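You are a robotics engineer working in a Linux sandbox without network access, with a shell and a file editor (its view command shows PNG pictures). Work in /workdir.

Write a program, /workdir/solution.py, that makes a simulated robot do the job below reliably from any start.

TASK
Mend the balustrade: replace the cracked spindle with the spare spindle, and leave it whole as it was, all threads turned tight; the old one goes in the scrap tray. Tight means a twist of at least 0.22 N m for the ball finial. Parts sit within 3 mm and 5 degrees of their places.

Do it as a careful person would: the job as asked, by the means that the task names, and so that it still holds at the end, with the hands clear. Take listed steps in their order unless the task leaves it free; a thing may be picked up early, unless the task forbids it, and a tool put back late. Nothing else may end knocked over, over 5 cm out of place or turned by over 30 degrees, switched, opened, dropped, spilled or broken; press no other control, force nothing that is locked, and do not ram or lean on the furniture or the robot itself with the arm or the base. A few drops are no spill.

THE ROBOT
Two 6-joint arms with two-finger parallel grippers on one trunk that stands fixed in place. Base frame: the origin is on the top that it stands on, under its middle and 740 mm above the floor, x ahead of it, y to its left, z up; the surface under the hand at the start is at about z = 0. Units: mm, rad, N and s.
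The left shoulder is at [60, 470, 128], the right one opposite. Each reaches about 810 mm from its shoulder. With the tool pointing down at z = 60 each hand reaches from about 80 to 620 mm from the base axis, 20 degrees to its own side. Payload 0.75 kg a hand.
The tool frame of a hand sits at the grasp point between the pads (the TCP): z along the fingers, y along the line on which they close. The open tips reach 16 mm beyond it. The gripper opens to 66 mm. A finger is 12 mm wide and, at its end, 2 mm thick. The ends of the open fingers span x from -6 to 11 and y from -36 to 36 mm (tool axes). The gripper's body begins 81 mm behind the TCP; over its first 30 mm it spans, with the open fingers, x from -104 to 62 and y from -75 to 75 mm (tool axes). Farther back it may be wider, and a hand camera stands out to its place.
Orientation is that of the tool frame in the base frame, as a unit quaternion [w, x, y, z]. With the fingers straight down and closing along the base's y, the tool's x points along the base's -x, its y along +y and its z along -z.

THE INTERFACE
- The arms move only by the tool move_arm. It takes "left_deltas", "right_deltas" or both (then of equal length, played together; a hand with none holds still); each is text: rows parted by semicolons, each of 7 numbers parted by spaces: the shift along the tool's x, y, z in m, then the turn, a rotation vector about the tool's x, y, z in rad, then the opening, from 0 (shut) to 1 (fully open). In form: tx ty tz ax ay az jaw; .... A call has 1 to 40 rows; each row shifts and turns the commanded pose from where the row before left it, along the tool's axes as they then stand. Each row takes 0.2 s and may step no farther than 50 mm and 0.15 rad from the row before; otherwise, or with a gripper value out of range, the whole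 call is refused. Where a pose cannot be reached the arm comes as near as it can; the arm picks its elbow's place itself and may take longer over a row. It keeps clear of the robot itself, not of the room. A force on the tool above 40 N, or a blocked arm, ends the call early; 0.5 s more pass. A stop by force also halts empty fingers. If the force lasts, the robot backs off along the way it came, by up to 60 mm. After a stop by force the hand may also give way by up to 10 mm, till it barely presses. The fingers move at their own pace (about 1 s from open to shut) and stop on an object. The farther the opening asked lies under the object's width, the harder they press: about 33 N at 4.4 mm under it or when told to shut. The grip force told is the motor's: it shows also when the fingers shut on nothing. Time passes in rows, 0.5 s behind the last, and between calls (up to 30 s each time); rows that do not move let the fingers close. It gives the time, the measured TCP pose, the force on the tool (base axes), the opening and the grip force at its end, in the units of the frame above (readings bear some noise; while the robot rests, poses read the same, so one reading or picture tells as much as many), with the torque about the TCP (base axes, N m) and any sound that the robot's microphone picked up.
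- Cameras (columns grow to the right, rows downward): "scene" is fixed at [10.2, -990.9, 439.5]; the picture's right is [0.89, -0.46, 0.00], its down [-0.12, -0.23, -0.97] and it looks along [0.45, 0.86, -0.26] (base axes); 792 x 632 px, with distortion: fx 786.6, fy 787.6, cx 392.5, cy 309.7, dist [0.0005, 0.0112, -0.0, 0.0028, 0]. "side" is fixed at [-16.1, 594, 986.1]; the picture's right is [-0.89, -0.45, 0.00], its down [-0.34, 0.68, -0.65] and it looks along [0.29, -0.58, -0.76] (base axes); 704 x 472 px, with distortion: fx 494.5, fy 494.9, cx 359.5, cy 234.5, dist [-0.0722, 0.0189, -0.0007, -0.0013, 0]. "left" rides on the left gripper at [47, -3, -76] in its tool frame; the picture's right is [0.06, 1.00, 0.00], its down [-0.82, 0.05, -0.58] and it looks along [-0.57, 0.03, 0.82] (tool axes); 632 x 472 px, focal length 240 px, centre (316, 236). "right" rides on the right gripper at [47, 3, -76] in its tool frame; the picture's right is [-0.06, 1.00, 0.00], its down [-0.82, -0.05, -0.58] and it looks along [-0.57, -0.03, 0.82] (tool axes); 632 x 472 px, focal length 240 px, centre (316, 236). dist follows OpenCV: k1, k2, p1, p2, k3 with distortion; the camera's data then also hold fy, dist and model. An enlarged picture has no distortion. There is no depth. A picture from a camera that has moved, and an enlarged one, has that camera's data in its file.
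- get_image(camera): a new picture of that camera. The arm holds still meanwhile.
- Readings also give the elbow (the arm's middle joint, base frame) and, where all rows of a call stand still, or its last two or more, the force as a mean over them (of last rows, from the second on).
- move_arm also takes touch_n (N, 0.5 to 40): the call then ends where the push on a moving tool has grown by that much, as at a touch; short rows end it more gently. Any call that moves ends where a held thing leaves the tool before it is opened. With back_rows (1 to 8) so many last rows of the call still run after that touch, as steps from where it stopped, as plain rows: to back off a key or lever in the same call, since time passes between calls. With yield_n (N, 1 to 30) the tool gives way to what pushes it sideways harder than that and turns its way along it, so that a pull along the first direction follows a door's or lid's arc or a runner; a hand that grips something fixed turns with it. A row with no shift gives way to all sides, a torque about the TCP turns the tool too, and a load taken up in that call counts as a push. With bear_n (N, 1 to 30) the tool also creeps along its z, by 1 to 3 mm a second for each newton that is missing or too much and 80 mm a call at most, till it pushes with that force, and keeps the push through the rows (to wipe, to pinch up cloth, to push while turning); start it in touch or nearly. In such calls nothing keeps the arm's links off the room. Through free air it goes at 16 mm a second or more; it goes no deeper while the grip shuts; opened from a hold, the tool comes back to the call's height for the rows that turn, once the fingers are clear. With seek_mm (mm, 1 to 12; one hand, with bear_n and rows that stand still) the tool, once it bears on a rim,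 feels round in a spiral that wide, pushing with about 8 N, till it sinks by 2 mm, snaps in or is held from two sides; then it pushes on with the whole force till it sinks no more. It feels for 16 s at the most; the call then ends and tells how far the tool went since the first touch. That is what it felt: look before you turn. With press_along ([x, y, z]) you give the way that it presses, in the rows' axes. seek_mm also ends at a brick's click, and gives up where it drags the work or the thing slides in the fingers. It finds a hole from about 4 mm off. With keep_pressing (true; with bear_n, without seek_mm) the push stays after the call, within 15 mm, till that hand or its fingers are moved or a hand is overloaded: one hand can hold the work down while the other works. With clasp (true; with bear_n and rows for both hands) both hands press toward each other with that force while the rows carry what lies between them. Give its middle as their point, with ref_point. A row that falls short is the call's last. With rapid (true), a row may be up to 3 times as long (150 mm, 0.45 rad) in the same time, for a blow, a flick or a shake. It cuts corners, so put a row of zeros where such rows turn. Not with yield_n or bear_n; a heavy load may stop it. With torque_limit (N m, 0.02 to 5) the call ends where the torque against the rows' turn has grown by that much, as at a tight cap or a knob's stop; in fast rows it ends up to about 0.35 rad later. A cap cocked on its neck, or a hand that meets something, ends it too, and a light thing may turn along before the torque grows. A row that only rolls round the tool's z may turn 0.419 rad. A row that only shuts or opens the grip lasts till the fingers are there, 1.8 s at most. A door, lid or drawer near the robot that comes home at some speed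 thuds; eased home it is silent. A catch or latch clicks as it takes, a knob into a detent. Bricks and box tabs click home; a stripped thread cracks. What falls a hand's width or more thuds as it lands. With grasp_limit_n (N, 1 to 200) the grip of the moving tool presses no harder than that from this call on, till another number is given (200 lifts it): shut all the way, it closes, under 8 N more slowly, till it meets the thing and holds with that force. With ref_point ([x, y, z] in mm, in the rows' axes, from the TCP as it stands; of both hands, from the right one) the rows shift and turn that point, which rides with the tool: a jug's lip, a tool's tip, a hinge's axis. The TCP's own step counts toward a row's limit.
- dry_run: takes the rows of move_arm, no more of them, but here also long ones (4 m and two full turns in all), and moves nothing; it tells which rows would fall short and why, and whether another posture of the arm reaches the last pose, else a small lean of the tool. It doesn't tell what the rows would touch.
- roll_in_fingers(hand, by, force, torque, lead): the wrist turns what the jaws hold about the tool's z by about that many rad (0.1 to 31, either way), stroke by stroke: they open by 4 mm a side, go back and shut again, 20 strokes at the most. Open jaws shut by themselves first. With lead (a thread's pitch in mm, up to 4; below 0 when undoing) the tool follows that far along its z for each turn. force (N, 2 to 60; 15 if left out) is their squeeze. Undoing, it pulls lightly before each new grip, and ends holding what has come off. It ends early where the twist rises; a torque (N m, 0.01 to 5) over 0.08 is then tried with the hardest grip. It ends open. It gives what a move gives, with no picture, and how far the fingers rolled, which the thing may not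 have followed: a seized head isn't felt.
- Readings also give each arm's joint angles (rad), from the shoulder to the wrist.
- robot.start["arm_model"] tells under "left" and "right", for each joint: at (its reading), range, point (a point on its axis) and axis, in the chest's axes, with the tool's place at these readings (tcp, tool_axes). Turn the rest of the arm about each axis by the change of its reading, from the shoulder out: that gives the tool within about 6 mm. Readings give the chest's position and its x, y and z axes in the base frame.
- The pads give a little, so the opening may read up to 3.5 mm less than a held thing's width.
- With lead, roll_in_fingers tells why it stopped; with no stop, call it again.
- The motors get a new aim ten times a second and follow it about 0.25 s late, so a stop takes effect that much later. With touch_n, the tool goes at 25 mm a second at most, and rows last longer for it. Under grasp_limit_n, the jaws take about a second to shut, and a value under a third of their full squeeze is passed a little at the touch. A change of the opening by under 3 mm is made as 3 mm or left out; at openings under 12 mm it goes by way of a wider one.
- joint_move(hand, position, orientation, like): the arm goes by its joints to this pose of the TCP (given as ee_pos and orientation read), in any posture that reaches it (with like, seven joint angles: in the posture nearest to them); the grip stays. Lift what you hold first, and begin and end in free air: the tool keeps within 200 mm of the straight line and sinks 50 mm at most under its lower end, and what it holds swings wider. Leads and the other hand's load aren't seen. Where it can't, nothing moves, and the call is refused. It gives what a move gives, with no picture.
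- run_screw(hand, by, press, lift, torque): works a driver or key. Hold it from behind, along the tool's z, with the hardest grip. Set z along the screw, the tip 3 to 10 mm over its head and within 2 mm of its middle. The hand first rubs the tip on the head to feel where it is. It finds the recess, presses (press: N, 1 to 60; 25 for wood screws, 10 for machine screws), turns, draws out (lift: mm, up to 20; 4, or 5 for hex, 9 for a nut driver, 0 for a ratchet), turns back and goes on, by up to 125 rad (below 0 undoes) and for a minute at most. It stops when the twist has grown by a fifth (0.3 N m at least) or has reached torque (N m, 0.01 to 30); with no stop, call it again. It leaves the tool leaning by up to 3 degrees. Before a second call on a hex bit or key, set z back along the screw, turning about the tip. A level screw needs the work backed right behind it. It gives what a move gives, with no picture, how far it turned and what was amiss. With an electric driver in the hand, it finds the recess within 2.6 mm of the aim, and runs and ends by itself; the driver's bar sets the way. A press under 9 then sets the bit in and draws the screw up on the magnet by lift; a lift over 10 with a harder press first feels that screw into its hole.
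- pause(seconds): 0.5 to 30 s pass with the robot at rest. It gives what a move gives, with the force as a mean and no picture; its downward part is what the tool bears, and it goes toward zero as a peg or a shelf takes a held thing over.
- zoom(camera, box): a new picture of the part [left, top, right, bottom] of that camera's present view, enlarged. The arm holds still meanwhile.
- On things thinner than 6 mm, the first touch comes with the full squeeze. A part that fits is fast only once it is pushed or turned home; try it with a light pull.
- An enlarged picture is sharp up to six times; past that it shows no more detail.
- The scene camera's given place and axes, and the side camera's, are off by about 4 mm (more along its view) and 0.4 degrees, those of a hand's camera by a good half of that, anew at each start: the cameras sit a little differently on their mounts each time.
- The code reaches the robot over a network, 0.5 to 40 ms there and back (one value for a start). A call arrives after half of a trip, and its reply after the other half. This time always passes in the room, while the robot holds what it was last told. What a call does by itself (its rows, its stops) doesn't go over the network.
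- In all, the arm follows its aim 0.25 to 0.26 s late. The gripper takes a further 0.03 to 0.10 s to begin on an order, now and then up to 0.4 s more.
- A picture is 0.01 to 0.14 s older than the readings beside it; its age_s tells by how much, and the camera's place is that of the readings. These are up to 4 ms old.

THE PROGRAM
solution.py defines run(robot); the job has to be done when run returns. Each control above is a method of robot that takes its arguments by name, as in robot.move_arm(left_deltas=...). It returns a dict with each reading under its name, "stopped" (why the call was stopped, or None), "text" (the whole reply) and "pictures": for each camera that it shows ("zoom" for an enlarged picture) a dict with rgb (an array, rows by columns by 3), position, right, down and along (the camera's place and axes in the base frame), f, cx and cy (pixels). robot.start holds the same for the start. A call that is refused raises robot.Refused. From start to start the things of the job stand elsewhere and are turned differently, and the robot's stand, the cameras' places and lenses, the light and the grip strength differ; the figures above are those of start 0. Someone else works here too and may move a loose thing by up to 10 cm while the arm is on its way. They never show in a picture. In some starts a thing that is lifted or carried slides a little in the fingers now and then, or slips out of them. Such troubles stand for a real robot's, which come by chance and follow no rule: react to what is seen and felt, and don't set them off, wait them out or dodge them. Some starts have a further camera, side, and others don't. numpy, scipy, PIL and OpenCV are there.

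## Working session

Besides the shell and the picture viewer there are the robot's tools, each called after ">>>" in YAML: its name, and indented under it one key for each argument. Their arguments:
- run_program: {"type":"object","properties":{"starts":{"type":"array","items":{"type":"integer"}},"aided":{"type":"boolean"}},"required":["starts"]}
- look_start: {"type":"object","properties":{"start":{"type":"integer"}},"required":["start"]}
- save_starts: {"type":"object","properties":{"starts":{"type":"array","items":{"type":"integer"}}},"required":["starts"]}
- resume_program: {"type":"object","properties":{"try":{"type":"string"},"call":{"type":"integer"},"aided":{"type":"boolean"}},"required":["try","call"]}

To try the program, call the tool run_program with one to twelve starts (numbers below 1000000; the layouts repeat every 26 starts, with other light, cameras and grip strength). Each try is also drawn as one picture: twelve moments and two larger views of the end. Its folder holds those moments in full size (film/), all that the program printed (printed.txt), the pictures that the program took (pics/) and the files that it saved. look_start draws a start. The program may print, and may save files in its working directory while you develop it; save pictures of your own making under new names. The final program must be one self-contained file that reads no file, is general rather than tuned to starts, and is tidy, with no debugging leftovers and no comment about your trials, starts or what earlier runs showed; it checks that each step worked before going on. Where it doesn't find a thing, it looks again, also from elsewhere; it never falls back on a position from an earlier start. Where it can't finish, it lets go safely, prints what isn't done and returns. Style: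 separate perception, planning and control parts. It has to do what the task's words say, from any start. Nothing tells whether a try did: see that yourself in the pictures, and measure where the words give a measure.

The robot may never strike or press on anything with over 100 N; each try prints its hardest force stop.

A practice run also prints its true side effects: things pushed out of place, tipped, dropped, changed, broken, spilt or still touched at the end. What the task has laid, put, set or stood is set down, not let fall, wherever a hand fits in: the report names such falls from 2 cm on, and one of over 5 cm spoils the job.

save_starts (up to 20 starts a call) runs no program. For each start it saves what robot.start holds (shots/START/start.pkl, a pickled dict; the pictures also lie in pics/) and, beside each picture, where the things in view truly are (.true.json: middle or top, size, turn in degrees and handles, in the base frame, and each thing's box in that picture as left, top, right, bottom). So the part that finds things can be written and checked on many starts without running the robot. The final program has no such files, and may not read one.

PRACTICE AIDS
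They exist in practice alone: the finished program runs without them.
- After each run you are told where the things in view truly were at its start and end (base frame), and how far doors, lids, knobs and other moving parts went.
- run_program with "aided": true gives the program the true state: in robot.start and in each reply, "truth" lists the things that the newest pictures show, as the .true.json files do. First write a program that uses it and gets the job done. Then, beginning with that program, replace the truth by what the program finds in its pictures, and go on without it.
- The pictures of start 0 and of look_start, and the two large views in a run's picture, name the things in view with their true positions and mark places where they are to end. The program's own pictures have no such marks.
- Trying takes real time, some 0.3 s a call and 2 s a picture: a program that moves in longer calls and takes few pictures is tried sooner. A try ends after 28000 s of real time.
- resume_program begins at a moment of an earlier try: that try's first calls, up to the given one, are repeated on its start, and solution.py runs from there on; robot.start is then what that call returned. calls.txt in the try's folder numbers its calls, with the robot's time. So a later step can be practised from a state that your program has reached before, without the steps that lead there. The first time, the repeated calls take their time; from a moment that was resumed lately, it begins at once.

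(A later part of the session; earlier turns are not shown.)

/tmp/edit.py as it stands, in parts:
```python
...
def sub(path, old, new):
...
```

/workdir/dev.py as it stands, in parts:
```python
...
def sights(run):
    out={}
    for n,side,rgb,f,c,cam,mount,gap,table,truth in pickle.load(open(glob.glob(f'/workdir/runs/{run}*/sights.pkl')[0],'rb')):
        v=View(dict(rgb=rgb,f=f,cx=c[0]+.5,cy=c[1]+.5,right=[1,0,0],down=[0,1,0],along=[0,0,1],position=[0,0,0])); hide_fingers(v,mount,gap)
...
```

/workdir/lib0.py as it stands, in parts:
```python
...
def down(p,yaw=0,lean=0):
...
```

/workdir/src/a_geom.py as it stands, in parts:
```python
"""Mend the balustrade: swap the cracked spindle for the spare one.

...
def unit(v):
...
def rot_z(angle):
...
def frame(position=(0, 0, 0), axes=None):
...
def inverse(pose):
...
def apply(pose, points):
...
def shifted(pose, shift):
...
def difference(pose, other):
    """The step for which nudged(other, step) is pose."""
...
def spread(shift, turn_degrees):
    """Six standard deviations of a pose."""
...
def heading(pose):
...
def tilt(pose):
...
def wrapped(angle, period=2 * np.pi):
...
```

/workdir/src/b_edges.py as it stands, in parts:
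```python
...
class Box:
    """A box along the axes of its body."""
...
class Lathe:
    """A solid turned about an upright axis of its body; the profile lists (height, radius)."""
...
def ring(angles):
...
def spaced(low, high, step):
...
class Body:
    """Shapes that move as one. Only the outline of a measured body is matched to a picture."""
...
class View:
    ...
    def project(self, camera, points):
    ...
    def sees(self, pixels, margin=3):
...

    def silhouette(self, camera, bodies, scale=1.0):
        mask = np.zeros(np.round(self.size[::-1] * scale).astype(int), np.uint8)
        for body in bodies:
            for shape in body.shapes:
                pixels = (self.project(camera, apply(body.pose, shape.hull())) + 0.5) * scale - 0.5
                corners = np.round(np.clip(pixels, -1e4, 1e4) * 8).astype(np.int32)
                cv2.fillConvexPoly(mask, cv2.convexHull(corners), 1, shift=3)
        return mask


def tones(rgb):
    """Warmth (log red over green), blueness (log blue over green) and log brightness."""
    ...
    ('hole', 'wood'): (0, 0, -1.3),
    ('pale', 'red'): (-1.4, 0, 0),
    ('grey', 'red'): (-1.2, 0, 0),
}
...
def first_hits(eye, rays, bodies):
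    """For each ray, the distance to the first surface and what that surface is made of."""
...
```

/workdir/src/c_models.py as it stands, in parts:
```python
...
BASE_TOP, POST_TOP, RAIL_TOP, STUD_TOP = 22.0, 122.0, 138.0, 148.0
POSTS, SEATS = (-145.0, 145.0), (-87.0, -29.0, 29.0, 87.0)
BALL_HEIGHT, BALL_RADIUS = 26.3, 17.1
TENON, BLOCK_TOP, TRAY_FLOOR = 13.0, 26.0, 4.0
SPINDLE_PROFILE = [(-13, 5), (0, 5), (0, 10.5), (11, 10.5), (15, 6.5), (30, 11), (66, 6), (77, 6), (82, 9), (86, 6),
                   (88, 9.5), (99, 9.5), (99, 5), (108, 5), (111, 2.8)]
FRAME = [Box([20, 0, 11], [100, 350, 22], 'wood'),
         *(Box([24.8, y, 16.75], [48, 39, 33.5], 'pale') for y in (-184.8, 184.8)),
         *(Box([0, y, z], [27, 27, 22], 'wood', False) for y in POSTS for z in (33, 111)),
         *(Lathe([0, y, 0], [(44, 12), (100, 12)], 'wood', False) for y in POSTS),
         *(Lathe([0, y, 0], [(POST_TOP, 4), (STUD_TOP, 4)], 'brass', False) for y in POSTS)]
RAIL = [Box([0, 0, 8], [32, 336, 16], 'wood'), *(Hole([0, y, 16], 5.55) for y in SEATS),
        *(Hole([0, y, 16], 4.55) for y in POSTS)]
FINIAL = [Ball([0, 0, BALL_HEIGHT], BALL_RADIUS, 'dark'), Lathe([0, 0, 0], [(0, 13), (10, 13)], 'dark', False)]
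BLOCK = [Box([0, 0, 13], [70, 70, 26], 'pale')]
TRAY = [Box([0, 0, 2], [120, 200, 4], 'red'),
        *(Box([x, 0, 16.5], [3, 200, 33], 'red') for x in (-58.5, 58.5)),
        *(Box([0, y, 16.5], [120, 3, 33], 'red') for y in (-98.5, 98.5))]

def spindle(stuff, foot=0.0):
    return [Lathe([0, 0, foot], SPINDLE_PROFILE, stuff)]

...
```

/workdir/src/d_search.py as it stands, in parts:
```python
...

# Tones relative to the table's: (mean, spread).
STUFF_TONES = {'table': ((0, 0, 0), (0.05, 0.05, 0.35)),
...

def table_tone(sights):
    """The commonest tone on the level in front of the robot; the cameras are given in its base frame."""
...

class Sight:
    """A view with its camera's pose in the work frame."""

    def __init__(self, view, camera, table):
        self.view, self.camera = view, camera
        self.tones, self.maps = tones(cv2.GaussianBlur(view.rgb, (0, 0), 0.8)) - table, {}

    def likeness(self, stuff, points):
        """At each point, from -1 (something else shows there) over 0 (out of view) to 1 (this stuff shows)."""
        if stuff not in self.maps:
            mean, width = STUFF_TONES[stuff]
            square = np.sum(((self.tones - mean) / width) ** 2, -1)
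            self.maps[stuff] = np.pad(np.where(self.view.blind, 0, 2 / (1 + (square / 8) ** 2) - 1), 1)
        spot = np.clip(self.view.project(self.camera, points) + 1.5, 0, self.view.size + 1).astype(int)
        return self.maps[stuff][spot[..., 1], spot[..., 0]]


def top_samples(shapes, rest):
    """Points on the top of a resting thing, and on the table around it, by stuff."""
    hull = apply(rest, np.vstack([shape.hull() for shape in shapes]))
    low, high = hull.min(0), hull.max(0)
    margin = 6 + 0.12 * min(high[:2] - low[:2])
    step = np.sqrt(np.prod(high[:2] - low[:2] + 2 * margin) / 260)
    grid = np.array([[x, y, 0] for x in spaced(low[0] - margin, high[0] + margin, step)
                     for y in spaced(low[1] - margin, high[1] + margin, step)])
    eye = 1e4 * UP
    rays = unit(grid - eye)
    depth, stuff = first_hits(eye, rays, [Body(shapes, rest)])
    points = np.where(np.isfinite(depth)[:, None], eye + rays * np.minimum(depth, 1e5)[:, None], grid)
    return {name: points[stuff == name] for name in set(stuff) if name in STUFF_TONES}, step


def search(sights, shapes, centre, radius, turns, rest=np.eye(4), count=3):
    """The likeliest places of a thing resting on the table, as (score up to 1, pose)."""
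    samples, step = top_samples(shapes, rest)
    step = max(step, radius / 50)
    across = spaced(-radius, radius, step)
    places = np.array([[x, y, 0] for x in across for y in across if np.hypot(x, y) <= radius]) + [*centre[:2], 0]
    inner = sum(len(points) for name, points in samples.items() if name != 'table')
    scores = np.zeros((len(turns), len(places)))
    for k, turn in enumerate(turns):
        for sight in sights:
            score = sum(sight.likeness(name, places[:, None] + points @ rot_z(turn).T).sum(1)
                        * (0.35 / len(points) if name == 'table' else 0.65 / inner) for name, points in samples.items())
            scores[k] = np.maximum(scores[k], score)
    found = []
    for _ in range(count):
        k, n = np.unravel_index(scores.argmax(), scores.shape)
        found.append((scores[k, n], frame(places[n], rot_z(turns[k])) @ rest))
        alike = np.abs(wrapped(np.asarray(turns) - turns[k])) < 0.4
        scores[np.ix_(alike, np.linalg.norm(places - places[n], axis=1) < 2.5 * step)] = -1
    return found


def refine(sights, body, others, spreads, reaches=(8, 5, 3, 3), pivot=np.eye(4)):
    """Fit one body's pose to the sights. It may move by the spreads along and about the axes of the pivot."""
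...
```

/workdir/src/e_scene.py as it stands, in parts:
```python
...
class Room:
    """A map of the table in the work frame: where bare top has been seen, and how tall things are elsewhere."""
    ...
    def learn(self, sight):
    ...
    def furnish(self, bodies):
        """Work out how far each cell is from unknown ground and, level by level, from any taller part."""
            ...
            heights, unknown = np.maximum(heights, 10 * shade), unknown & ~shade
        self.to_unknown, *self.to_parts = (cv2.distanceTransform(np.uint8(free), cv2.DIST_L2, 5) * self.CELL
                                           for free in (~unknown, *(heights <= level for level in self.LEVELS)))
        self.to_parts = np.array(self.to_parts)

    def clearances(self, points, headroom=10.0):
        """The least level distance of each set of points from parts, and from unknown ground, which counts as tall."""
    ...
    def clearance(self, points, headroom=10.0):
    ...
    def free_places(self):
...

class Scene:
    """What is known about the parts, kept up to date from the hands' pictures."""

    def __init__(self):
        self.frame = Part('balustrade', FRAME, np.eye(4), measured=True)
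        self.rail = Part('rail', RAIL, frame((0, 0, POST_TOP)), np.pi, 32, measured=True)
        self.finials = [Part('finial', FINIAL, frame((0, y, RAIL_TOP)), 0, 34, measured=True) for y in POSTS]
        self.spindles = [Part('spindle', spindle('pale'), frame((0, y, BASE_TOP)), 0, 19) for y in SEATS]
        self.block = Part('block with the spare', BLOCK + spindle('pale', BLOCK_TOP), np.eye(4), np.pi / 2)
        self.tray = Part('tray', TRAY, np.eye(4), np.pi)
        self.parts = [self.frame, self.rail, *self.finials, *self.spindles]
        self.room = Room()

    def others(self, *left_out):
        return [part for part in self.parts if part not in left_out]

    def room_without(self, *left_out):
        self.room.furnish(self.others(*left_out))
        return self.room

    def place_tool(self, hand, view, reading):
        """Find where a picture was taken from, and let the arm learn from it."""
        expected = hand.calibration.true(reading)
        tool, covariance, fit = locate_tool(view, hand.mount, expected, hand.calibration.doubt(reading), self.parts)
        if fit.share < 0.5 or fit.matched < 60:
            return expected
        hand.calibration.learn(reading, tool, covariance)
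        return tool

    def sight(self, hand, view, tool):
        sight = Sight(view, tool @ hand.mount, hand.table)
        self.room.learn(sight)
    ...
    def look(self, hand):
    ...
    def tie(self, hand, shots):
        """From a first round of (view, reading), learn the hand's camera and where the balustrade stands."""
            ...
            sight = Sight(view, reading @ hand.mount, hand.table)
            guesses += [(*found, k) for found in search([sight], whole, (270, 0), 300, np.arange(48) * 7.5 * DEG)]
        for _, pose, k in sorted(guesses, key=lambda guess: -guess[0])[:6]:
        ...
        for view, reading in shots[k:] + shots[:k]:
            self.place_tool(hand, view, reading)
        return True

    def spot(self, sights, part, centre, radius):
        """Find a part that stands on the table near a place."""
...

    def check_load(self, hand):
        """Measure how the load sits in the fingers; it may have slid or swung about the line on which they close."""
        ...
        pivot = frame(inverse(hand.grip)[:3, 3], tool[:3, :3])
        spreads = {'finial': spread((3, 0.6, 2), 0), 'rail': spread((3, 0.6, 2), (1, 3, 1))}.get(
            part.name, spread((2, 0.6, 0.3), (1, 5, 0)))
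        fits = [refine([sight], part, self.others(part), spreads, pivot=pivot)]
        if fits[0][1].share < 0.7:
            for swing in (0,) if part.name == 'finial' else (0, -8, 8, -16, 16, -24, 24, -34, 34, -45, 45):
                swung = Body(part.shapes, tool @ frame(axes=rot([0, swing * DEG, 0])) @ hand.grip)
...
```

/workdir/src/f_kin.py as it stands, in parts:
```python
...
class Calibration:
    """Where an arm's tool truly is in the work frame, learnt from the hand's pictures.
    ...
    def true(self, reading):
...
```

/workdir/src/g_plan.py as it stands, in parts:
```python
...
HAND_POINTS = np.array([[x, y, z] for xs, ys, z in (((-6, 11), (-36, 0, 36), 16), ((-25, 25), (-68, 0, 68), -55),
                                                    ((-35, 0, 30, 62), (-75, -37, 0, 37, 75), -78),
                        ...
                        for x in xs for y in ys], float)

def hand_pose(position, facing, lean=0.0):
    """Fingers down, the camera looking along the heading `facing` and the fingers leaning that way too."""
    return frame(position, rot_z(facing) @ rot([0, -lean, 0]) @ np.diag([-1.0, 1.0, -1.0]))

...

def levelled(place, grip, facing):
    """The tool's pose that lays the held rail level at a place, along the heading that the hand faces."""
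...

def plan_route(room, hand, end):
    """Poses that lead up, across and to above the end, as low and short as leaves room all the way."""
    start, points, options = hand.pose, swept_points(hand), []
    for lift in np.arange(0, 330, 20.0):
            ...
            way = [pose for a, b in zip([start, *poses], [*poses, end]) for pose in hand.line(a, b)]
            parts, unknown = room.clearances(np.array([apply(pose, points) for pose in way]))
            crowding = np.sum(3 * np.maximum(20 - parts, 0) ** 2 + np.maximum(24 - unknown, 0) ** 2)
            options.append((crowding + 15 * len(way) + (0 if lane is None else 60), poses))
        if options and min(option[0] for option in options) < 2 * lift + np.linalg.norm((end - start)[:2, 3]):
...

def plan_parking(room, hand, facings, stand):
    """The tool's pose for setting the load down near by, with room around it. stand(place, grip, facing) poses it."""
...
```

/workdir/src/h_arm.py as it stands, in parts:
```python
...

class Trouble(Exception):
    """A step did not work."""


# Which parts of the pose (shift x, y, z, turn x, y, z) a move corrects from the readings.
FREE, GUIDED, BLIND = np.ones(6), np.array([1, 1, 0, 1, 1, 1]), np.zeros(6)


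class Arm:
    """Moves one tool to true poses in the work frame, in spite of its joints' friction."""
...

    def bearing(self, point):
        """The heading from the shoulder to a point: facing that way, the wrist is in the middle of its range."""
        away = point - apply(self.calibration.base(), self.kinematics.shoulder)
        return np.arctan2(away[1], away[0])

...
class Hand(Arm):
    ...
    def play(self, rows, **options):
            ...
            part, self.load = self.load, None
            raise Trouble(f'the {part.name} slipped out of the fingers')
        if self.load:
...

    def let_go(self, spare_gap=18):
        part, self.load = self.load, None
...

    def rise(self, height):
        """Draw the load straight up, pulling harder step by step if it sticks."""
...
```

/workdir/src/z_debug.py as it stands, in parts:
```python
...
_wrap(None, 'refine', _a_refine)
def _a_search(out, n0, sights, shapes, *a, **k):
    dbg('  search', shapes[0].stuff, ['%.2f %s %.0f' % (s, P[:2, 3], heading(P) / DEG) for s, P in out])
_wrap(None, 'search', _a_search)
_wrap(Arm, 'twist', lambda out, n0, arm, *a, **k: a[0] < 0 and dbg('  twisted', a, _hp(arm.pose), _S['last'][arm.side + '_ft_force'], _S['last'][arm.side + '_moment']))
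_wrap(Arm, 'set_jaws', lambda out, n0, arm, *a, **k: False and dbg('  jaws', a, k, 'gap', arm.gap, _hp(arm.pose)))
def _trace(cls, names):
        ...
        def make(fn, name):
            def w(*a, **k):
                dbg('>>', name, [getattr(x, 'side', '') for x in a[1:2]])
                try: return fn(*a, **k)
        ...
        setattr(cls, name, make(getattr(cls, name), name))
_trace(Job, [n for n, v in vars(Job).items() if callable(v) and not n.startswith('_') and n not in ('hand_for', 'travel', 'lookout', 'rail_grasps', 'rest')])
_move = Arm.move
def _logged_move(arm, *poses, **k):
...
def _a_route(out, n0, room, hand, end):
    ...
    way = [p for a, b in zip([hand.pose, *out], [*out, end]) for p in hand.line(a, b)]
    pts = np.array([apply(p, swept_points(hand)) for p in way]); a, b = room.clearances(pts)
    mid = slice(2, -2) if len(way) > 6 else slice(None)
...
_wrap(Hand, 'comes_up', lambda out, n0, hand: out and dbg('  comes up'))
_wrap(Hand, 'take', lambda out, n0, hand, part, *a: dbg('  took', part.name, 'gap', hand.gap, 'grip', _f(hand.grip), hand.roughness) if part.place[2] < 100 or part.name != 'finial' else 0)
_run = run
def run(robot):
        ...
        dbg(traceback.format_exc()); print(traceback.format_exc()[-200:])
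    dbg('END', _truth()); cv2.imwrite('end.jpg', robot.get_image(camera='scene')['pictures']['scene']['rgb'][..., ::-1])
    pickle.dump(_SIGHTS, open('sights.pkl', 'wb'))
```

View /workdir/pics/a.png

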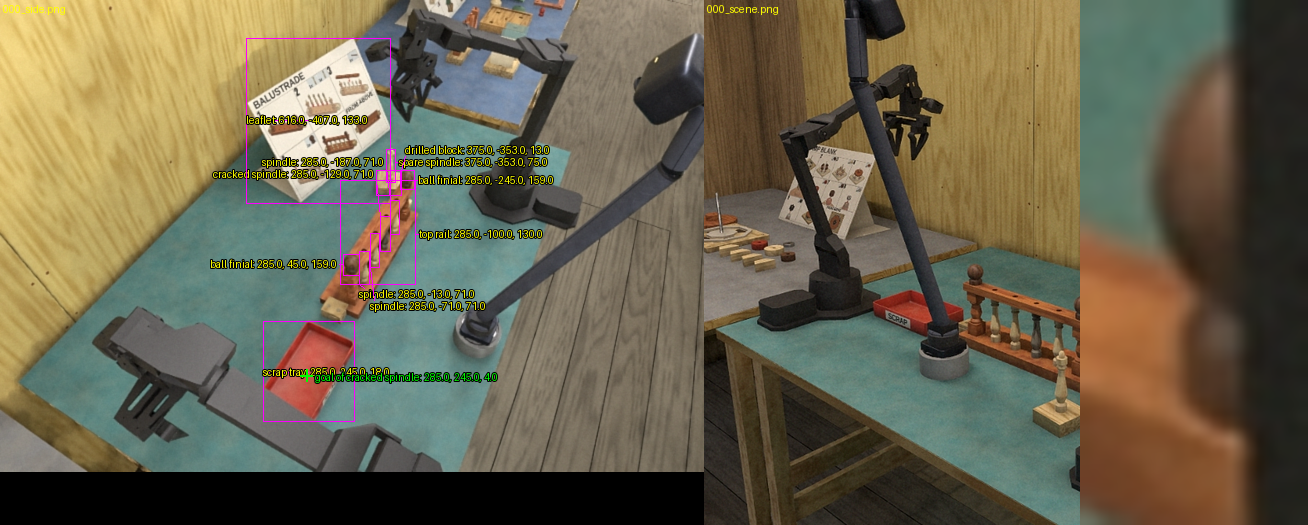

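```bash
cd /workdir && sed -i "s#glob.glob(f'/workdir/runs/{run}\*/sights.pkl')\[0\]#sorted(glob.glob(f'/workdir/runs/{run}*/sights.pkl'))[0]#" dev.py && sed -i "s#S=sights(run.rstrip.*#S=sights(run.rstrip('/'))#" /tmp/t.py && python3 /tmp/t.py
```

```text
23 298 011_start12 251
24 302 011_start12 363
26 307 011_start12 351
20 433 011_start1/ 400
```

View /workdir/pics/a.png

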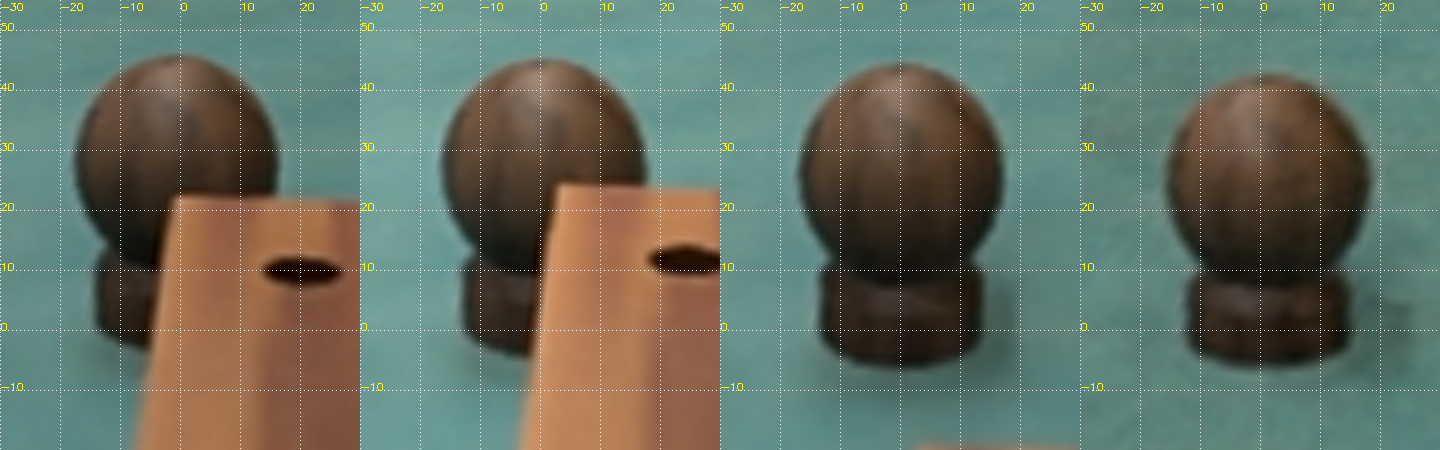

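```bash
cd /workdir && cat > /tmp/e2.py <<'E'
exec(open('/workdir/edit.py').read())
sub('c_models.py',"Lathe([0, 0, 0], [(0, 13), (10, 13)], 'dark', False)]","Lathe([0, 0, 0], [(0, 13.3), (8, 13.3), (10, 11)], 'dark')]")
block('c_models.py','def spindle(',None,'''# The robot's own post leans back from the origin of its base frame.
POST = [Box([-180, 0, 500], [450, 90, 1000], 'robot')]


def spindle(stuff, foot=0.0):
    return [Lathe([0, 0, foot], SPINDLE_PROFILE, stuff)]


def lying(middle, height, slope):
    """The pose of a round thing that lies on its side."""
    return frame((0, -middle, height), rot([(slope - 90) * DEG, 0, 0]))


class Part(Body):
    """A thing of the job, with what is known of its state.

    `stand` and `falls` are its ways to rest on a level top, as (pose, the turn after which its looks repeat).
    A part is seated while a hole or a stud holds it in place; `seat` is where that is or last was."""
    stand, falls, width = (np.eye(4), 0.0), (), 0.0

    def __init__(self, name, shapes, home=np.eye(4), seated=False):
        super().__init__(shapes, home, measured=seated)
        self.name, self.home, self.seat = name, home, home
        self.seated, self.dropped = seated, False

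    @property
    def place(self):
        return self.pose[:3, 3]

    @property
    def hull(self):
        return np.vstack([shape.hull() for shape in self.shapes])

    @property
    def middle(self):
        return (self.hull.min(0) + self.hull.max(0)) / 2

    @property
    def lies(self):
        return tilt(self.pose) > 45 * DEG

    def rests(self):
        if not self.dropped:
            return [self.stand]
        return [(shifted(pose, level * UP), period) for pose, period in self.falls for level in (0, BASE_TOP)]


class Container(Part):
    def __init__(self, name, shapes, period):
        super().__init__(name, shapes)
        self.stand = (np.eye(4), period)


class Rail(Part):
    stand, width = (np.eye(4), np.pi), 32.0
    falls = (stand,)


class Finial(Part):
    falls, width = (Part.stand, (lying(21, 13.1, 9), 2 * np.pi)), 34.0


class Spindle(Part):
    falls, width = ((lying(49, 10.5, 0), 2 * np.pi),), 19.0
''')
block('d_search.py','# Tones relative','def table_tone','''# Tones relative to the table's. Each stuff's tones lie along a line, from where it is lit to where it is in shade.
STUFF_TONES = {'table': ((0, 0, 0.1), (0, -0.03, -0.45)),
               'wood': ((0.65, -0.25, 0.1), (0.8, -0.55, -0.7)),
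               'dark': ((0.51, -0.13, -0.45), (0.64, -0.4, -1.1)),
               'pale': ((0.39, -0.22, 0.35), (0.49, -0.4, -0.2)),
               'grey': ((0.34, -0.09, -0.05), (0.38, -0.18, -0.7)),
               'red': ((0.74, -0.07, 0.1), (1.45, -0.22, -0.8))}
TONE_NOISE = np.array([0.04, 0.04, 0.22])


''')
block('d_search.py','class Sight:','def top_samples','''class Sight:
    """A view with its camera's pose in the work frame. What the given bodies cover in it tells nothing."""

    def __init__(self, view, camera, table, covers=()):
        self.view, self.camera, self.table = view, camera, table
        self.hidden, self.maps = view.blind | view.silhouette(camera, covers), {}

    def past(self, covers):
        return Sight(self.view, self.camera, self.table, covers)

    def likeness(self, stuff, points):
        """At each point, from -1 (something else shows there) over 0 (out of view) to 1 (this stuff shows)."""
        if stuff not in self.maps:
            lit, shaded = STUFF_TONES[stuff] / TONE_NOISE
            offset = (tones(cv2.GaussianBlur(self.view.rgb, (0, 0), 0.8)) - self.table) / TONE_NOISE - lit
            share = np.clip(offset @ (shaded - lit) / np.sum((shaded - lit) ** 2), 0, 1)
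            square = np.sum((offset - share[..., None] * (shaded - lit)) ** 2, -1)
            self.maps[stuff] = np.pad(np.where(self.hidden, 0, 2 / (1 + (square / 7) ** 2) - 1), 1)
        spot = np.clip(self.view.project(self.camera, points) + 1.5, 0, self.view.size + 1).astype(int)
        return self.maps[stuff][spot[..., 1], spot[..., 0]]


''')
block('d_search.py','def top_samples','def refine(','''def top_samples(shapes, rest):
    """Points on and around the top of a resting thing, as (stuff, points, weight), and their spacing."""
    hull = apply(rest, np.vstack([shape.hull() for shape in shapes]))
    low, high = hull.min(0), hull.max(0)
    margin = 6 + 0.12 * min(high[:2] - low[:2])
    step = np.sqrt(np.prod(high[:2] - low[:2] + 2 * margin) / 260)
    grid = np.array([[x, y, low[2]] for x in spaced(low[0] - margin, high[0] + margin, step)
                     for y in spaced(low[1] - margin, high[1] + margin, step)])
    eye = 1e4 * UP
    rays = unit(grid - eye)
    depth, stuff = first_hits(eye, rays, [Body(shapes, rest)])
    on, around = np.isfinite(depth), np.isinf(depth)
    samples = [(name, eye + rays[stuff == name] * depth[stuff == name, None], 0.6 / on.sum())
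               for name in sorted(set(stuff[on]) & set(STUFF_TONES))]
    return samples + [('table', grid[around], 0.1 / around.sum()),
                      (shapes[0].stuff, grid[around], -0.3 / around.sum())], step


def search(sight, shapes, centre, radius, rest, period, count=3):
    """The likeliest places of a resting thing, as (score up to 1, pose)."""
    samples, step = top_samples(shapes, rest)
    step = max(step, radius / 50)
    across = spaced(-radius, radius, step)
    places = np.array([[x, y, 0] for x in across for y in across if np.hypot(x, y) <= radius]) + [*centre[:2], 0]
    turns = np.arange(0, max(period, 0.01), 7.5 * DEG)
    scores = np.array([sum(weight * sight.likeness(name, places[:, None] + points @ rot_z(turn).T).sum(1)
                           for name, points, weight in samples) for turn in turns])
    found = []
    for _ in range(count):
        k, n = np.unravel_index(scores.argmax(), scores.shape)
        found.append((scores[k, n], frame(places[n], rot_z(turns[k])) @ rest))
        alike = np.abs(wrapped(turns - turns[k], period or 1)) < 0.8
        scores[np.ix_(alike, np.linalg.norm(places - places[n], axis=1) < 2.5 * step)] = -1
    return found


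''')
sub('b_edges.py','''                pixels = (self.project(camera, apply(body.pose, shape.hull())) + 0.5) * scale - 0.5
                corners = np.round(np.clip(pixels, -1e4, 1e4) * 8).astype(np.int32)
                cv2.fillConvexPoly(mask, cv2.convexHull(corners), 1, shift=3)
''','''                points = apply(body.pose, shape.hull())
                if np.all((points - camera[:3, 3]) @ camera[:3, 2] > 10):
                    corners = np.round(self.project(camera, points)).astype(np.int32)
                    cv2.fillConvexPoly(mask, cv2.convexHull(corners), 1)
''')
sub('b_edges.py','''    def silhouette(self, camera, bodies, scale=1.0):
        mask = np.zeros(np.round(self.size[::-1] * scale).astype(int), np.uint8)
''','''    def silhouette(self, camera, bodies):
        mask = np.zeros_like(self.blind)
''')
sub('b_edges.py',"    ('pale', 'red'): (-1.4, 0, 0),\n","    ('dark', 'pale'): (0, 0, -1.2),\n    ('dark', 'red'): (-1.0, 0, -0.7),\n    ('pale', 'red'): (-1.4, 0, 0),\n")
sub('e_scene.py','''        self.to_unknown, *self.to_parts = (cv2.distanceTransform(np.uint8(free), cv2.DIST_L2, 5) * self.CELL
                                           for free in (~unknown, *(heights <= level for level in self.LEVELS)))
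        self.to_parts = np.array(self.to_parts)
''','''        maps = [cv2.distanceTransform(np.uint8(free), cv2.DIST_L2, 5)
                for free in (~unknown, *(heights <= level for level in self.LEVELS))]
        maps = np.minimum(maps, len(heights)) * self.CELL
        self.to_unknown, self.to_parts = maps[0], maps[1:]
''')
block('e_scene.py','class Scene:','    def place_tool','''class Scene:
    """What is known about the parts, kept up to date from the hands' pictures."""

    def __init__(self):
        self.frame = Part('balustrade', FRAME, seated=True)
        self.rail = Rail('rail', RAIL, frame((0, 0, POST_TOP)), seated=True)
        self.finials = [Finial('finial', FINIAL, frame((0, y, RAIL_TOP)), seated=True) for y in POSTS]
        self.spindles = [Spindle('spindle', spindle('pale'), frame((0, y, BASE_TOP)), seated=True) for y in SEATS]
        self.spare, self.cracked = Spindle('spare spindle', spindle('pale')), None
        self.block = Container('block with the spare', BLOCK + spindle('pale', BLOCK_TOP), np.pi / 2)
        self.tray = Container('tray', TRAY, np.pi)
        self.parts = [self.frame, self.rail, *self.finials, *self.spindles]
        for part in self.spindles:
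            part.measured = False
        self.room, self.keep_out = Room(), []

    def others(self, *left_out):
        return [part for part in self.parts if part not in left_out]

    def add(self, part):
        self.parts = self.others(part) + [part]

    def lose(self, part):
        part.seated, part.measured, part.dropped = False, False, True
        self.parts = self.others(part)

    def room_without(self, part, reserved=()):
        self.room.furnish([*self.others(part), *self.keep_out, *reserved])
        return self.room

''')
sub('e_scene.py','''            guesses += [(*found, k) for found in search([sight], whole, (270, 0), 300, np.arange(48) * 7.5 * DEG)]''',
'''            guesses += [(*found, k) for found in search(sight, whole, (270, 0), 300, np.eye(4), 2 * np.pi)]''')
sub('e_scene.py','''            self.place_tool(hand, view, reading)
        return True
''','''            self.place_tool(hand, view, reading)
        self.keep_out = [Body(POST, hand.calibration.base())]
        return True
''')
block('e_scene.py','    def spot(self','    def check_load','''    def match(self, sight, part, pose, spreads, reaches=(14, 8, 5, 3, 3)):
        """Fit a resting part from a guess at its pose. Gives the pose and its support, which is 0 if it is not there."""
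        turn = rot_z(heading(pose))
        pose, fit = refine([sight], Body(part.shapes, pose), self.others(part), spreads, reaches,
                           frame(part.middle, turn))
        return pose, fit.matched * fit.share if fit.share > 0.55 and fit.matched >= 15 else 0

    def leeway(self, part, shift, turn):
        """How far a resting part may be from a guess: one that has fallen may lie askew."""
        if part.dropped:
            return spread((shift, shift, 2.5), (turn, 1 if isinstance(part, Rail) else turn, turn))
        return spread((shift, shift, 1.0), (0, 0, turn if part.stand[1] else 0))

    def settle_on(self, part, pose):
        """Take a measured pose as the part's, keeping track of which of its like ends is which."""
        if part.stand[1]:
            turn = heading(part.pose) - heading(pose)
            pose = pose @ frame(axes=rot_z(turn - wrapped(turn, part.stand[1])))
        part.pose = pose if part.dropped else shifted(pose, -pose[2, 3] * UP)
        self.add(part)

    def spot(self, sights, part, centre, radius):
        """Find a loose part near a place."""
        tall = [Body([shape], other.pose) for other in self.others(part) for shape in other.shapes
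                if apply(other.pose, shape.hull())[:, 2].max() > 40]
        guesses = [(score, pose, sight) for sight in (sight.past(tall) for sight in sights) for rest in part.rests()
                   for score, pose in search(sight, part.shapes, centre, radius, *rest) if score > 0.2]
        ends = [[0, y, 16] for y in POSTS] if isinstance(part, Rail) else np.zeros((0, 3))
        found = []
        for score, pose, sight in sorted(guesses, key=lambda guess: -guess[0])[:8]:
            pose, support = self.match(sight, part, pose, self.leeway(part, 8, 5))
            if support and sight.view.sees(sight.view.project(sight.camera, apply(pose, ends)), 25).all():
                found.append((score * support, pose))
        if found:
            self.settle_on(part, max(found, key=lambda option: option[0])[1])
        return bool(found)

    def spot_seated(self, sight, part):
        """Look whether a part sits in or on its seat, and measure how."""
        spreads = spread((1.5, 1.5, 5), (2, 1, 1) if isinstance(part, Rail) else 0)
        lifts = (0, 12, 24) if isinstance(part, Rail) else (0, 8)
        pose, support = max((self.match(sight, part, shifted(part.seat, lift * UP), spreads) for lift in lifts),
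                            key=lambda option: option[1])
        if support:
            part.pose, part.seated, part.dropped = pose, True, False
            self.add(part)
        return bool(support)

    def confirm(self, sight, part):
        """Check that a loose part is about where it is thought to be, and correct its place."""
        pose, support = self.match(sight, part, part.pose, self.leeway(part, 3, 2), (8, 5, 3, 3))
        if support:
            self.settle_on(part, pose)
        return bool(support)

    def refresh(self, sight, load):
        """Follow the loose parts in view, and tell whether one of them has been moved."""
        moved = False
        for part in self.others(load):
            before = part.place
            in_view = sight.view.sees(sight.view.project(sight.camera, apply(part.pose, part.hull))).mean() > 0.7
            near = np.linalg.norm((part.place - sight.camera[:3, 3])[:2]) < 300
            if in_view and near and not part.seated and not self.match(sight, part, part.pose, self.leeway(part, 3, 2))[1]:
                moved |= self.spot([sight], part, before, 130) and np.linalg.norm(part.place - before) > 8
        return moved

''')
sub('e_scene.py','''        spreads = {'finial': spread((3, 0.6, 2), 0), 'rail': spread((3, 0.6, 2), (1, 3, 1))}.get(
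            part.name, spread((2, 0.6, 0.3), (1, 5, 0)))
''','''        spreads = {Finial: spread((3, 0.6, 2), 0), Rail: spread((3, 0.6, 2), (1, 3, 1)),
                   Spindle: spread((2, 0.6, 0.3), (1, 5, 0))}[type(part)]
''')
sub('e_scene.py',"(0,) if part.name == 'finial' else","(0,) if isinstance(part, Finial) else")
block('g_plan.py','def levelled(','def plan_route','''def swept_points(part=None, grip=np.eye(4)):
    """Points that outline the hand and its load, in the tool's frame."""
    if part is None:
        return HAND_POINTS
    corners = np.mgrid[:2, :2, :2].reshape(3, -1).T * np.ptp(part.hull, axis=0) + part.hull.min(0)
    ribs = [np.linspace(corners[a], corners[a | bit], 12) for a in range(8) for bit in (1, 2, 4) if not a & bit]
    return np.vstack([HAND_POINTS, apply(grip, np.vstack(ribs))])


''')
sub('g_plan.py','hand.pose, swept_points(hand), []','hand.pose, swept_points(hand.load, hand.grip), []')
sub('g_plan.py','''            parts, unknown = room.clearances(np.array([apply(pose, points) for pose in way]))
''','''            swept = np.array([apply(pose, points) for pose in way])
            parts, unknown = room.clearances(swept)
            low = np.linalg.norm(np.diff(swept[:, 0, :2], axis=0), axis=1) @ (swept[1:, :, 2].min(1) < 145)
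''')
sub('g_plan.py','crowding + 15 * len(way) +','crowding + 15 * len(way) + max(low - 60, 0) +')
block('g_plan.py','def plan_parking',None,'''def plan_parking(room, hand, part, grip, near):
    """The tool's pose for standing a held finial or rail on the table near a place, with room around it."""
    if isinstance(part, Rail):
        tools = [frame(axes=rot_z(heading(part.pose) + turn)) @ inverse(grip) for turn in TURNS / 2]
    else:
        tools = [upright(np.zeros(3), grip, hand.bearing(near) + turn) for turn in TURNS]
    points, places, options = swept_points(part, grip), room.free_places(), []
    places = places[np.linalg.norm((places - near)[:, :2], axis=1) < 400]
    for rank, tool in enumerate(tools):
        room_left = room.clearance(places[:, None] + apply(tool, points))
        score = np.minimum(room_left, 40) - 0.06 * np.linalg.norm((places - near)[:, :2], axis=1) - 1.5 * rank
        options += [(score[k], tool, places[k]) for k in np.flatnonzero(room_left > 10)]
    for _, tool, place in sorted(options, key=lambda option: -option[0]):
        if hand.reaches(shifted(tool, place), raised(shifted(tool, place), 230)):
            return shifted(tool, place)
    return None


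def plan_laying(room, hand, beds):
    """Poses that set a held spindle's foot on one of the beds and then let it swing down flat along the bed's y."""
    foot = apply(hand.grip, -TENON * UP)
    length, backward = np.linalg.norm(foot), foot[0] > 0
    slant = np.clip(38 * DEG - np.arctan2(abs(foot[0]), foot[2]), 0, 34 * DEG)
    ends = [hand_pose(apply(bed, [0, side * offset, 18]), heading(bed) + side * (90 if backward else -90) * DEG,
                      -lean if backward else lean)
            for bed in beds for lean in (slant, slant / 2) for offset in (45, 30) for side in (-1, 1)]
    end = roomiest(room, hand, ends, 110)
    if end is None:
        return None
    ahead = rot_z(facing_of(end))[:, 0] * (1 if backward else -1)
    flat = np.arcsin(14 / length)
    steep = max(np.arcsin(-(end[:3, :3] @ foot)[2] / length), flat)
    return [shifted(end, length * ((np.cos(slope) - np.cos(flat)) * ahead + (np.sin(slope) - np.sin(flat)) * UP))
            for slope in np.linspace(steep, flat, 6)]


def slanting_grasps(part, height, leans):
    """Poses that take a lying, round thing at a height along its axis, the fingers leaning toward its foot."""
    point, floor = apply(part.pose, height * UP), apply(part.pose, part.hull)[:, 2].min()
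    footward = np.arctan2(-part.pose[1, 2], -part.pose[0, 2])
    poses = [hand_pose(point, footward + np.pi * (lean < 0), lean * DEG) for lean in leans]
    return [backed(pose, max(0, max(floor, 0) + 2 - apply(pose, FINGER_TIPS)[:, 2].min()) / -pose[2, 2]) for pose in poses]


def list_grasps(hand, part):
    """Poses of the hand that take a part, the best first."""
    bearing = hand.bearing(part.place)
    if isinstance(part, Rail):
        return [part.pose @ hand_pose(19.5 * UP, hand.inward() + turn) for turn in (0, np.pi)]
    if isinstance(part, Finial):
        if part.lies:
            return slanting_grasps(part, BALL_HEIGHT, (48, 42, -38))
        facings = [-np.sign(part.place[1]) * 90 * DEG] if part.seated else bearing + TURNS
        return [hand_pose(part.place + (BALL_HEIGHT + 2) * UP, facing) for facing in facings]
    sound = part.shapes[0].stuff == 'pale'
    if part.lies:
        return slanting_grasps(part, COLLAR, (-32, 45, -25, 35) if sound else (-15, 15, -1, 0, 30, 45))
    collar = apply(part.pose, COLLAR * UP)
    straight = [hand_pose(collar + 2 * UP, bearing + turn) for turn in TURNS]
    return straight * sound + [backed(hand_pose(collar, bearing, lean * DEG), 4) for lean in range(14, 36, 2)]


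def roomiest(room, hand, poses, hover=40.0, points=HAND_POINTS):
    """Of poses in the order of preference, one that the hand reaches with the most room around it."""
    poses = [pose for pose in poses if hand.reaches(pose, backed(pose, 40), shifted(pose, hover * UP))]
    scores = [min(room.clearance(apply(pose, points), 4), 35) - rank / len(poses) * 8 for rank, pose in enumerate(poses)]
    return poses[int(np.argmax(scores))] if poses else None
''')
sub('g_plan.py','''

def hand_pose(''','''FINGER_TIPS = np.array([[-2.1, 0, 16.5], [8.1, 0, 16.5], [-10, 0, -6], [14, 0, -14]])
TURNS = np.array([0, 40, -40, 80, -80, 120, -120, 160, -160]) * DEG


def hand_pose(''')
sub('c_models.py','TENON, BLOCK_TOP, TRAY_FLOOR = 13.0, 26.0, 4.0','TENON, COLLAR, BLOCK_TOP, TRAY_FLOOR = 13.0, 93.0, 26.0, 4.0')
sub('h_arm.py','''class Trouble(Exception):
    """A step did not work."""
''','''class Trouble(Exception):
    """A step did not work."""


class Slip(Trouble):
    def __init__(self, part):
        super().__init__(f'the {part.name} slipped out of the fingers')
        self.part = part
''')
sub('h_arm.py',"            raise Trouble(f'the {part.name} slipped out of the fingers')","            raise Slip(part)")
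block('h_arm.py','    def let_go(self','    def rise(self','''    def let_go(self):
        part, self.load = self.load, None
        self.set_jaws(part.width + 20)

    def back_off(self, height=45.0):
        self.move(shifted(self.pose, height * UP), pace=15)

    def ease_off(self):
        """Stop pressing, and come up a little the way the tool went down."""
        self.move(shifted(self.calibration.true(self.aimed), 12 * UP), pace=5, mode=BLIND)

''')
E
python3 /tmp/e2.py && cat > src/i_job.py <<'E'


# ======================================================================================
# The job
# ======================================================================================

PITCH, STROKE = 1.25, 4.6
RISE = PITCH * STROKE / (2 * np.pi)
# The twist that is aimed at and the least that passes, beyond the wrist's friction, in N m.
FIRM, TIGHT = 0.32, 0.26
# Rounds of views (x, y, heading in degrees) for the left hand, in the base frame; the right hand mirrors them.
SURVEYS = (((330, 240, 0), (240, 220, 0), (160, 220, 0), (230, 260, -70), (230, 260, -160), (230, 260, 70)),
           ((400, 200, -30), (300, 130, 0), (200, 130, 0), (300, 130, -90)))
# Places over the whole table from which a missing thing is looked for, in the base frame.
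SWEEP = np.array([[x, y, 0] for x in (120, 300, 480) for y in (-560, -380, -200, 0, 200, 380, 560)])
# Sideways offsets at which a part is offered to its hole, one after the other.
OFFERS = np.vstack([np.zeros((3, 3)), 1.0 * ring(np.arange(4) * np.pi / 2), np.zeros((1, 3)),
                    1.8 * ring(np.arange(6) * np.pi / 3 + 0.5)])


class Worker:
    """Both hands, with the skills that the job is made of. Only one hand is at work at a time."""

    def __init__(self, robot):
        self.hands = [Hand(robot, side) for side in ('left', 'right')]
        self.scene, self.busy, self.reserved = Scene(), None, []

    # ---- getting about

    def nearest_hands(self, point):
        return sorted(self.hands, key=lambda hand: np.linalg.norm((hand.shoulder() - point)[:2]))

    def employ(self, hand):
        """The hand to go on with, with the other one out of its way. A hand that holds something stays at work."""
        if self.busy and self.busy.load:
            return self.busy
        if self.busy not in (None, hand):
            self.rest(self.busy)
        self.busy = hand
        return hand

    def travel(self, hand, pose, within=(3.0, 1.5)):
        route = plan_route(self.scene.room_without(hand.load), hand, pose)
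        if route is None:
            raise Trouble(f'the {hand.side} hand cannot reach its goal')
        for target in (*route, pose):
            if max(hand.miss(target)) > 3:
                hand.move(target, pace=22 if hand.load else 30)
                hand.settle(target, (6.0, 3.0), 3)
        hand.settle(pose, within)

    def rest(self, hand):
        self.travel(hand, hand.calibration.base() @ hand_pose((240, 420 * hand.sign, 330), 0), (9, 4))

    def look_from(self, place, height, turn=0.0, along=None):
        """Look at a place from above, facing away from the shoulder but for a turn, or along a given heading."""
        hand = self.employ(self.nearest_hands(place)[0])
        facing = hand.bearing(place) + turn
        if along is not None:
            facing += wrapped(along - facing, np.pi)
        self.travel(hand, plan_lookout(self.scene.room_without(hand.load), hand, place, height, facing), (6, 3))
        return self.scene.check_load(hand) if hand.load else self.scene.look(hand)

    # ---- finding things

    def find(self, part):
        """Look for a loose part: where it was, then from higher up and other sides, then all over the table."""
        last, base = apply(part.pose, part.middle), self.hands[0].calibration.base()
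        across = heading(part.pose) if isinstance(part, Rail) else None
        first = {Finial: 130, Container: 215}.get(type(part), 230) if not part.dropped else 230
        views = [(last, first, 0, across, 130), (last, 300, 0, across, 220),
                 (last, 300, 90 * DEG, None, 260), (last, 300, -90 * DEG, None, 260)]
        places = sorted(apply(base, SWEEP), key=lambda place: np.linalg.norm(place - last))
        views += [(place, 300, turn * DEG, None, 330) for turn in (0, 120, -120) for place in places]
        for place, height, turn, along, radius in views:
            sight = self.look_from(place, height, turn, along)
            if part.dropped and self.scene.spot_seated(sight, part) or self.scene.spot([sight], part, place, radius):
                return
        raise Trouble(f'the {part.name} was not found')

    def inspect(self, part):
        """Measure a seated part from two sides, and tell whether it sits within reach of its home."""
        for aside in (-1, 1):
            place = part.home[:3, 3] * [1, 1, 0]
            sight = self.look_from(place + [35 * aside, 0, 0], 235, along=0.0)
            if self.scene.spot_seated(sight, part) and is_home(part):
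                return True
        return False

    # ---- picking up and setting down

    def reach_for(self, part, goal):
        """Bring open fingers round a part, if possible those of the hand that is nearest to its goal."""
        for hand in self.nearest_hands(goal):
            grasp = roomiest(self.scene.room_without(part), hand, list_grasps(hand, part))
            if grasp is not None:
                break
        else:
            raise Trouble(f'the {part.name} is out of reach')
        self.employ(hand).set_jaws(part.width + 24)
        self.travel(hand, backed(grasp, 40))
        sight, subject = self.scene.look(hand), part if part in self.scene.parts else self.scene.block
        before = subject.pose
        if not subject.seated and not self.scene.confirm(sight, subject):
            raise Trouble(f'the {part.name} is not where it was')
        if subject is not part:
            part.pose = part.seat = shifted(subject.pose, BLOCK_TOP * UP)
        grasps = list_grasps(hand, part)
        hand.approach(min(grasps, key=lambda pose: np.linalg.norm(difference(pose, grasp)[3:])))
        return hand

    def pick_up(self, part, goal):
        """Get a part into a hand, clear of whatever it sat in or on."""
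        if self.busy and self.busy.load is part:
            return self.busy
        scene, block = self.scene, self.scene.block
        in_block = part is scene.spare and block.shapes is not BLOCK
        if in_block:
            self.find(block)
            part.pose = shifted(block.pose, BLOCK_TOP * UP)
        elif not part.seated:
            self.find(part)
        hand = self.reach_for(part, goal)
        if isinstance(part, Finial) and part.seated:
            self.twist_off(hand, part)
        else:
            hand.take(part)
        if in_block:
            block.name, block.shapes, part.seated = 'block', BLOCK, True
            scene.add(part)
        hand.rise({Finial: 26, Rail: 42, Spindle: 36}[type(part)])
        part.seated = part.dropped = False
        scene.check_load(hand)
        return hand

    def park(self, hand, near):
        """Stand a held finial or rail on a free part of the table."""
        part = hand.load
        for _ in range(3):
            tool = plan_parking(self.scene.room_without(part, self.reserved), hand, part, hand.grip, near)
            if tool is None:
                raise Trouble(f'there is no room for the {part.name} on the table')
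            goal = tool @ hand.grip
            self.travel(hand, shifted(tool, 150 * UP), (6, 3))
            if not self.scene.refresh(self.scene.check_load(hand), part):
                break
        self.travel(hand, shifted(goal @ inverse(hand.grip), 28 * UP))
        self.scene.check_load(hand)
        tool = goal @ inverse(hand.grip)
        for height in (16, 10, 6):
            hand.move(shifted(tool, height * UP), pace=8)
        hand.sink(shifted(tool, 6 * UP), 14)
        hand.let_go()
        part.pose = frame(part.place * [1, 1, 0], rot_z(heading(part.pose)))
        hand.back_off()

    def lay(self, hand, beds):
        """Lay a held spindle down flat: its foot first, then it swings down in a light grip."""
        part = hand.load
        arc = plan_laying(self.scene.room_without(part), hand, beds)
        if arc is None:
            raise Trouble(f'there is no place in reach to lay the {part.name}')
        self.travel(hand, shifted(arc[0], 14 * UP))
        hand.move(arc[0], pace=6)
        hand.set_jaws(0, 10)
        for pose in arc[1:]:
            hand.move(pose, pace=8)
        hand.let_go()
        self.scene.lose(part)
        part.pose = frame(arc[-1][:3, 3] - part.middle)
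        hand.back_off(120)

    def set_down(self, hand, near):
        if isinstance(hand.load, Spindle):
            self.lay(hand, list_beds(self.scene.room_without(hand.load), hand, near))
        else:
            self.park(hand, near)

    def pass_on(self, hand, goal):
        """Leave the load where the other hand can take it, as this one does not reach its goal."""
        name = hand.load.name
        self.set_down(hand, (self.hands[0].shoulder() + self.hands[1].shoulder()) / 2)
        raise Trouble(f'the {hand.side} hand cannot bring the {name} to its place')

    def offer(self, hand, target, mouth, offset):
        """Bring the load to just above the mouth of its hole. target(place) poses the tool."""
        hand.move(target(mouth + 14 * UP), pace=12)
        hand.settle(target(mouth + 14 * UP), (3, 1))
        self.scene.check_load(hand)
        for height in (9, 5, 3, 1.5):
            hand.move(target(mouth + offset + height * UP), pace=4)
        return target(mouth + offset + 1.5 * UP)

    # ---- threads

    def regrip(self, hand, finial, turn, squeeze=200):
        """Take a seated finial anew, with the wrist turned so that it has a whole stroke ahead of it."""
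        if hand.load:
            pose = finial.pose
            hand.let_go()
            finial.pose = shifted(finial.home, np.clip(pose[2, 3] - RAIL_TOP, 0, 8) * UP)
        grasp = hand_pose(finial.place + (BALL_HEIGHT + 2) * UP, hand.bearing(finial.place) - turn / 2)
        hand.move(grasp)
        hand.settle(grasp)
        hand.take(finial, squeeze)

    def twist_off(self, hand, finial):
        height = finial.place[2]
        for _ in range(18):
            finial.pose = frame((*finial.home[:2, 3], height))
            self.regrip(hand, finial, STROKE)
            hand.twist(STROKE, RISE)
            if hand.comes_up():
                return
            height = min(height + RISE, STUD_TOP - 2)
        raise Trouble('a finial did not come off')

    def start_thread(self, hand, finial):
        """Set the held finial on its stud and turn it until a light pull shows that the thread has taken."""
        mouth = finial.home[:3, 3] + (STUD_TOP - 1.5 - RAIL_TOP) * UP
        facing = hand.bearing(mouth) + STROKE / 2
        for offset in OFFERS:
            start = self.offer(hand, lambda place: upright(place, hand.grip, facing), mouth, offset)
            hand.sink(start, 8)
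            hand.set_jaws(0, 12)
            hand.twist(-STROKE, -RISE, 0.2, torque_limit=0.15)
            hand.set_jaws(0)
            if not hand.comes_up():
                finial.seated, finial.seat = True, finial.home
                return
            hand.ease_off()
        raise Trouble('a finial did not take its thread')

    def run_down(self, hand, finial):
        """Turn a finial down its thread in a light grip until it stops. Gives the torque that the idle wrist reads."""
        idle = [hand.torque if not hand.stopped else 0.06]
        for stroke in range(12):
            finial.pose = frame((*finial.home[:2, 3], STUD_TOP - 3 - stroke * RISE))
            self.regrip(hand, finial, -STROKE, 12)
            hand.twist(-STROKE, -RISE, 0.2, torque_limit=0.15)
            if hand.stopped and stroke > 4:
                break
            idle.append(hand.torque)
        return max(np.median(idle), 0)

    def tighten(self, hand, finial, idle):
        """Twist with the full grip. The fingers slip at a torque that changes as they go round the ball."""
        for _ in range(3):
            finial.pose = finial.home
            self.regrip(hand, finial, -STROKE / 2)
            torques, most = [0.0, 0.0], 0.0
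            for _ in range(80):
                hand.twist(-0.018)
                torques.append(hand.torque - idle)
                most = max(most, np.mean(torques[-3:]))
                if most > FIRM:
                    break
            if most > TIGHT:
                return
        raise Trouble('a finial did not get tight')


class Job(Worker):
    """The steps of the repair. Each one can be begun again from wherever a trouble has left things."""

    def survey(self):
        """Look all round from above, tie both arms to the balustrade and find the tray and the spare."""
        scene, taken = self.scene, []
        for hand in self.hands:
            hand.calibration = Calibration(hand.kinematics, np.eye(4))
            hand.set_jaws(hand.FULL_GAP)
            shots, height = [], max(hand.reading[2, 3], 330)
            for views in SURVEYS:
                for x, y, facing in views:
                    pose = hand_pose((x, y * hand.sign, height), facing * DEG * hand.sign)
                    hand.move(pose)
                    hand.settle(pose, (9, 4))
                    shots.append((hand.snap(), hand.reading))
                if scene.tie(hand, shots):
                    break
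            else:
                raise Trouble('the balustrade was not found')
            hand.move(hand.calibration.base() @ hand_pose((240, 420 * hand.sign, height), 0))
            taken += [(hand, *shot) for shot in shots]
        for hand, view, reading in taken:
            scene.sight(hand, view, hand.calibration.true(reading))
        later = [self.look_from(finial.place, 240, turn * DEG) for finial in scene.finials for turn in (-50, 40)]
        scene.room = Room()
        sights = [scene.sight(hand, view, hand.calibration.true(reading)) for hand, view, reading in taken]
        for sight in later:
            scene.room.learn(sight)
        for part in (scene.tray, scene.block):
            if not scene.spot(sights + later, part, np.zeros(3), 520):
                self.find(part)

    def reserve_room(self):
        """Keep the best place for the rail free of the finials."""
        rail, hand = self.scene.rail, self.rail_hand()
        grip = inverse(list_grasps(hand, rail)[0]) @ rail.pose
        tool = plan_parking(self.scene.room_without(None), hand, rail, grip, rail.place)
        self.reserved = [] if tool is None else [Body([Box([0, 0, 25], [80, 346, 50], 'wood')], tool @ grip)]

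    def rail_hand(self):
        """The hand for the rail's middle: in case of doubt, the one on the spare's side."""
        return self.nearest_hands(5 * unit(self.scene.block.place))[0]

    def take_off(self, part):
        """Take a finial or the rail off the balustrade and stand it on the table."""
        if part is self.scene.rail:
            self.reserved = []
        if part.dropped:
            self.find(part)
        goal = self.rail_hand().shoulder() if part is self.scene.rail else part.home[:3, 3]
        hand = self.pick_up(part, goal)
        self.park(hand, part.place)

    def tell_cracked(self):
        scene = self.scene
        for aside, height in ((-60, 220), (60, 220), (-100, 260), (100, 260)):
            sight = self.look_from(np.array([aside, 0, 0]) + 60 * unit(scene.tray.place), height)
            greyness = [scene.greyness(sight, part) for part in scene.spindles]
            if np.diff(np.sort(greyness))[-1] > 0.8:
                scene.cracked = scene.spindles[int(np.argmax(greyness))]
                scene.cracked.name, scene.cracked.shapes = 'cracked spindle', spindle('grey')
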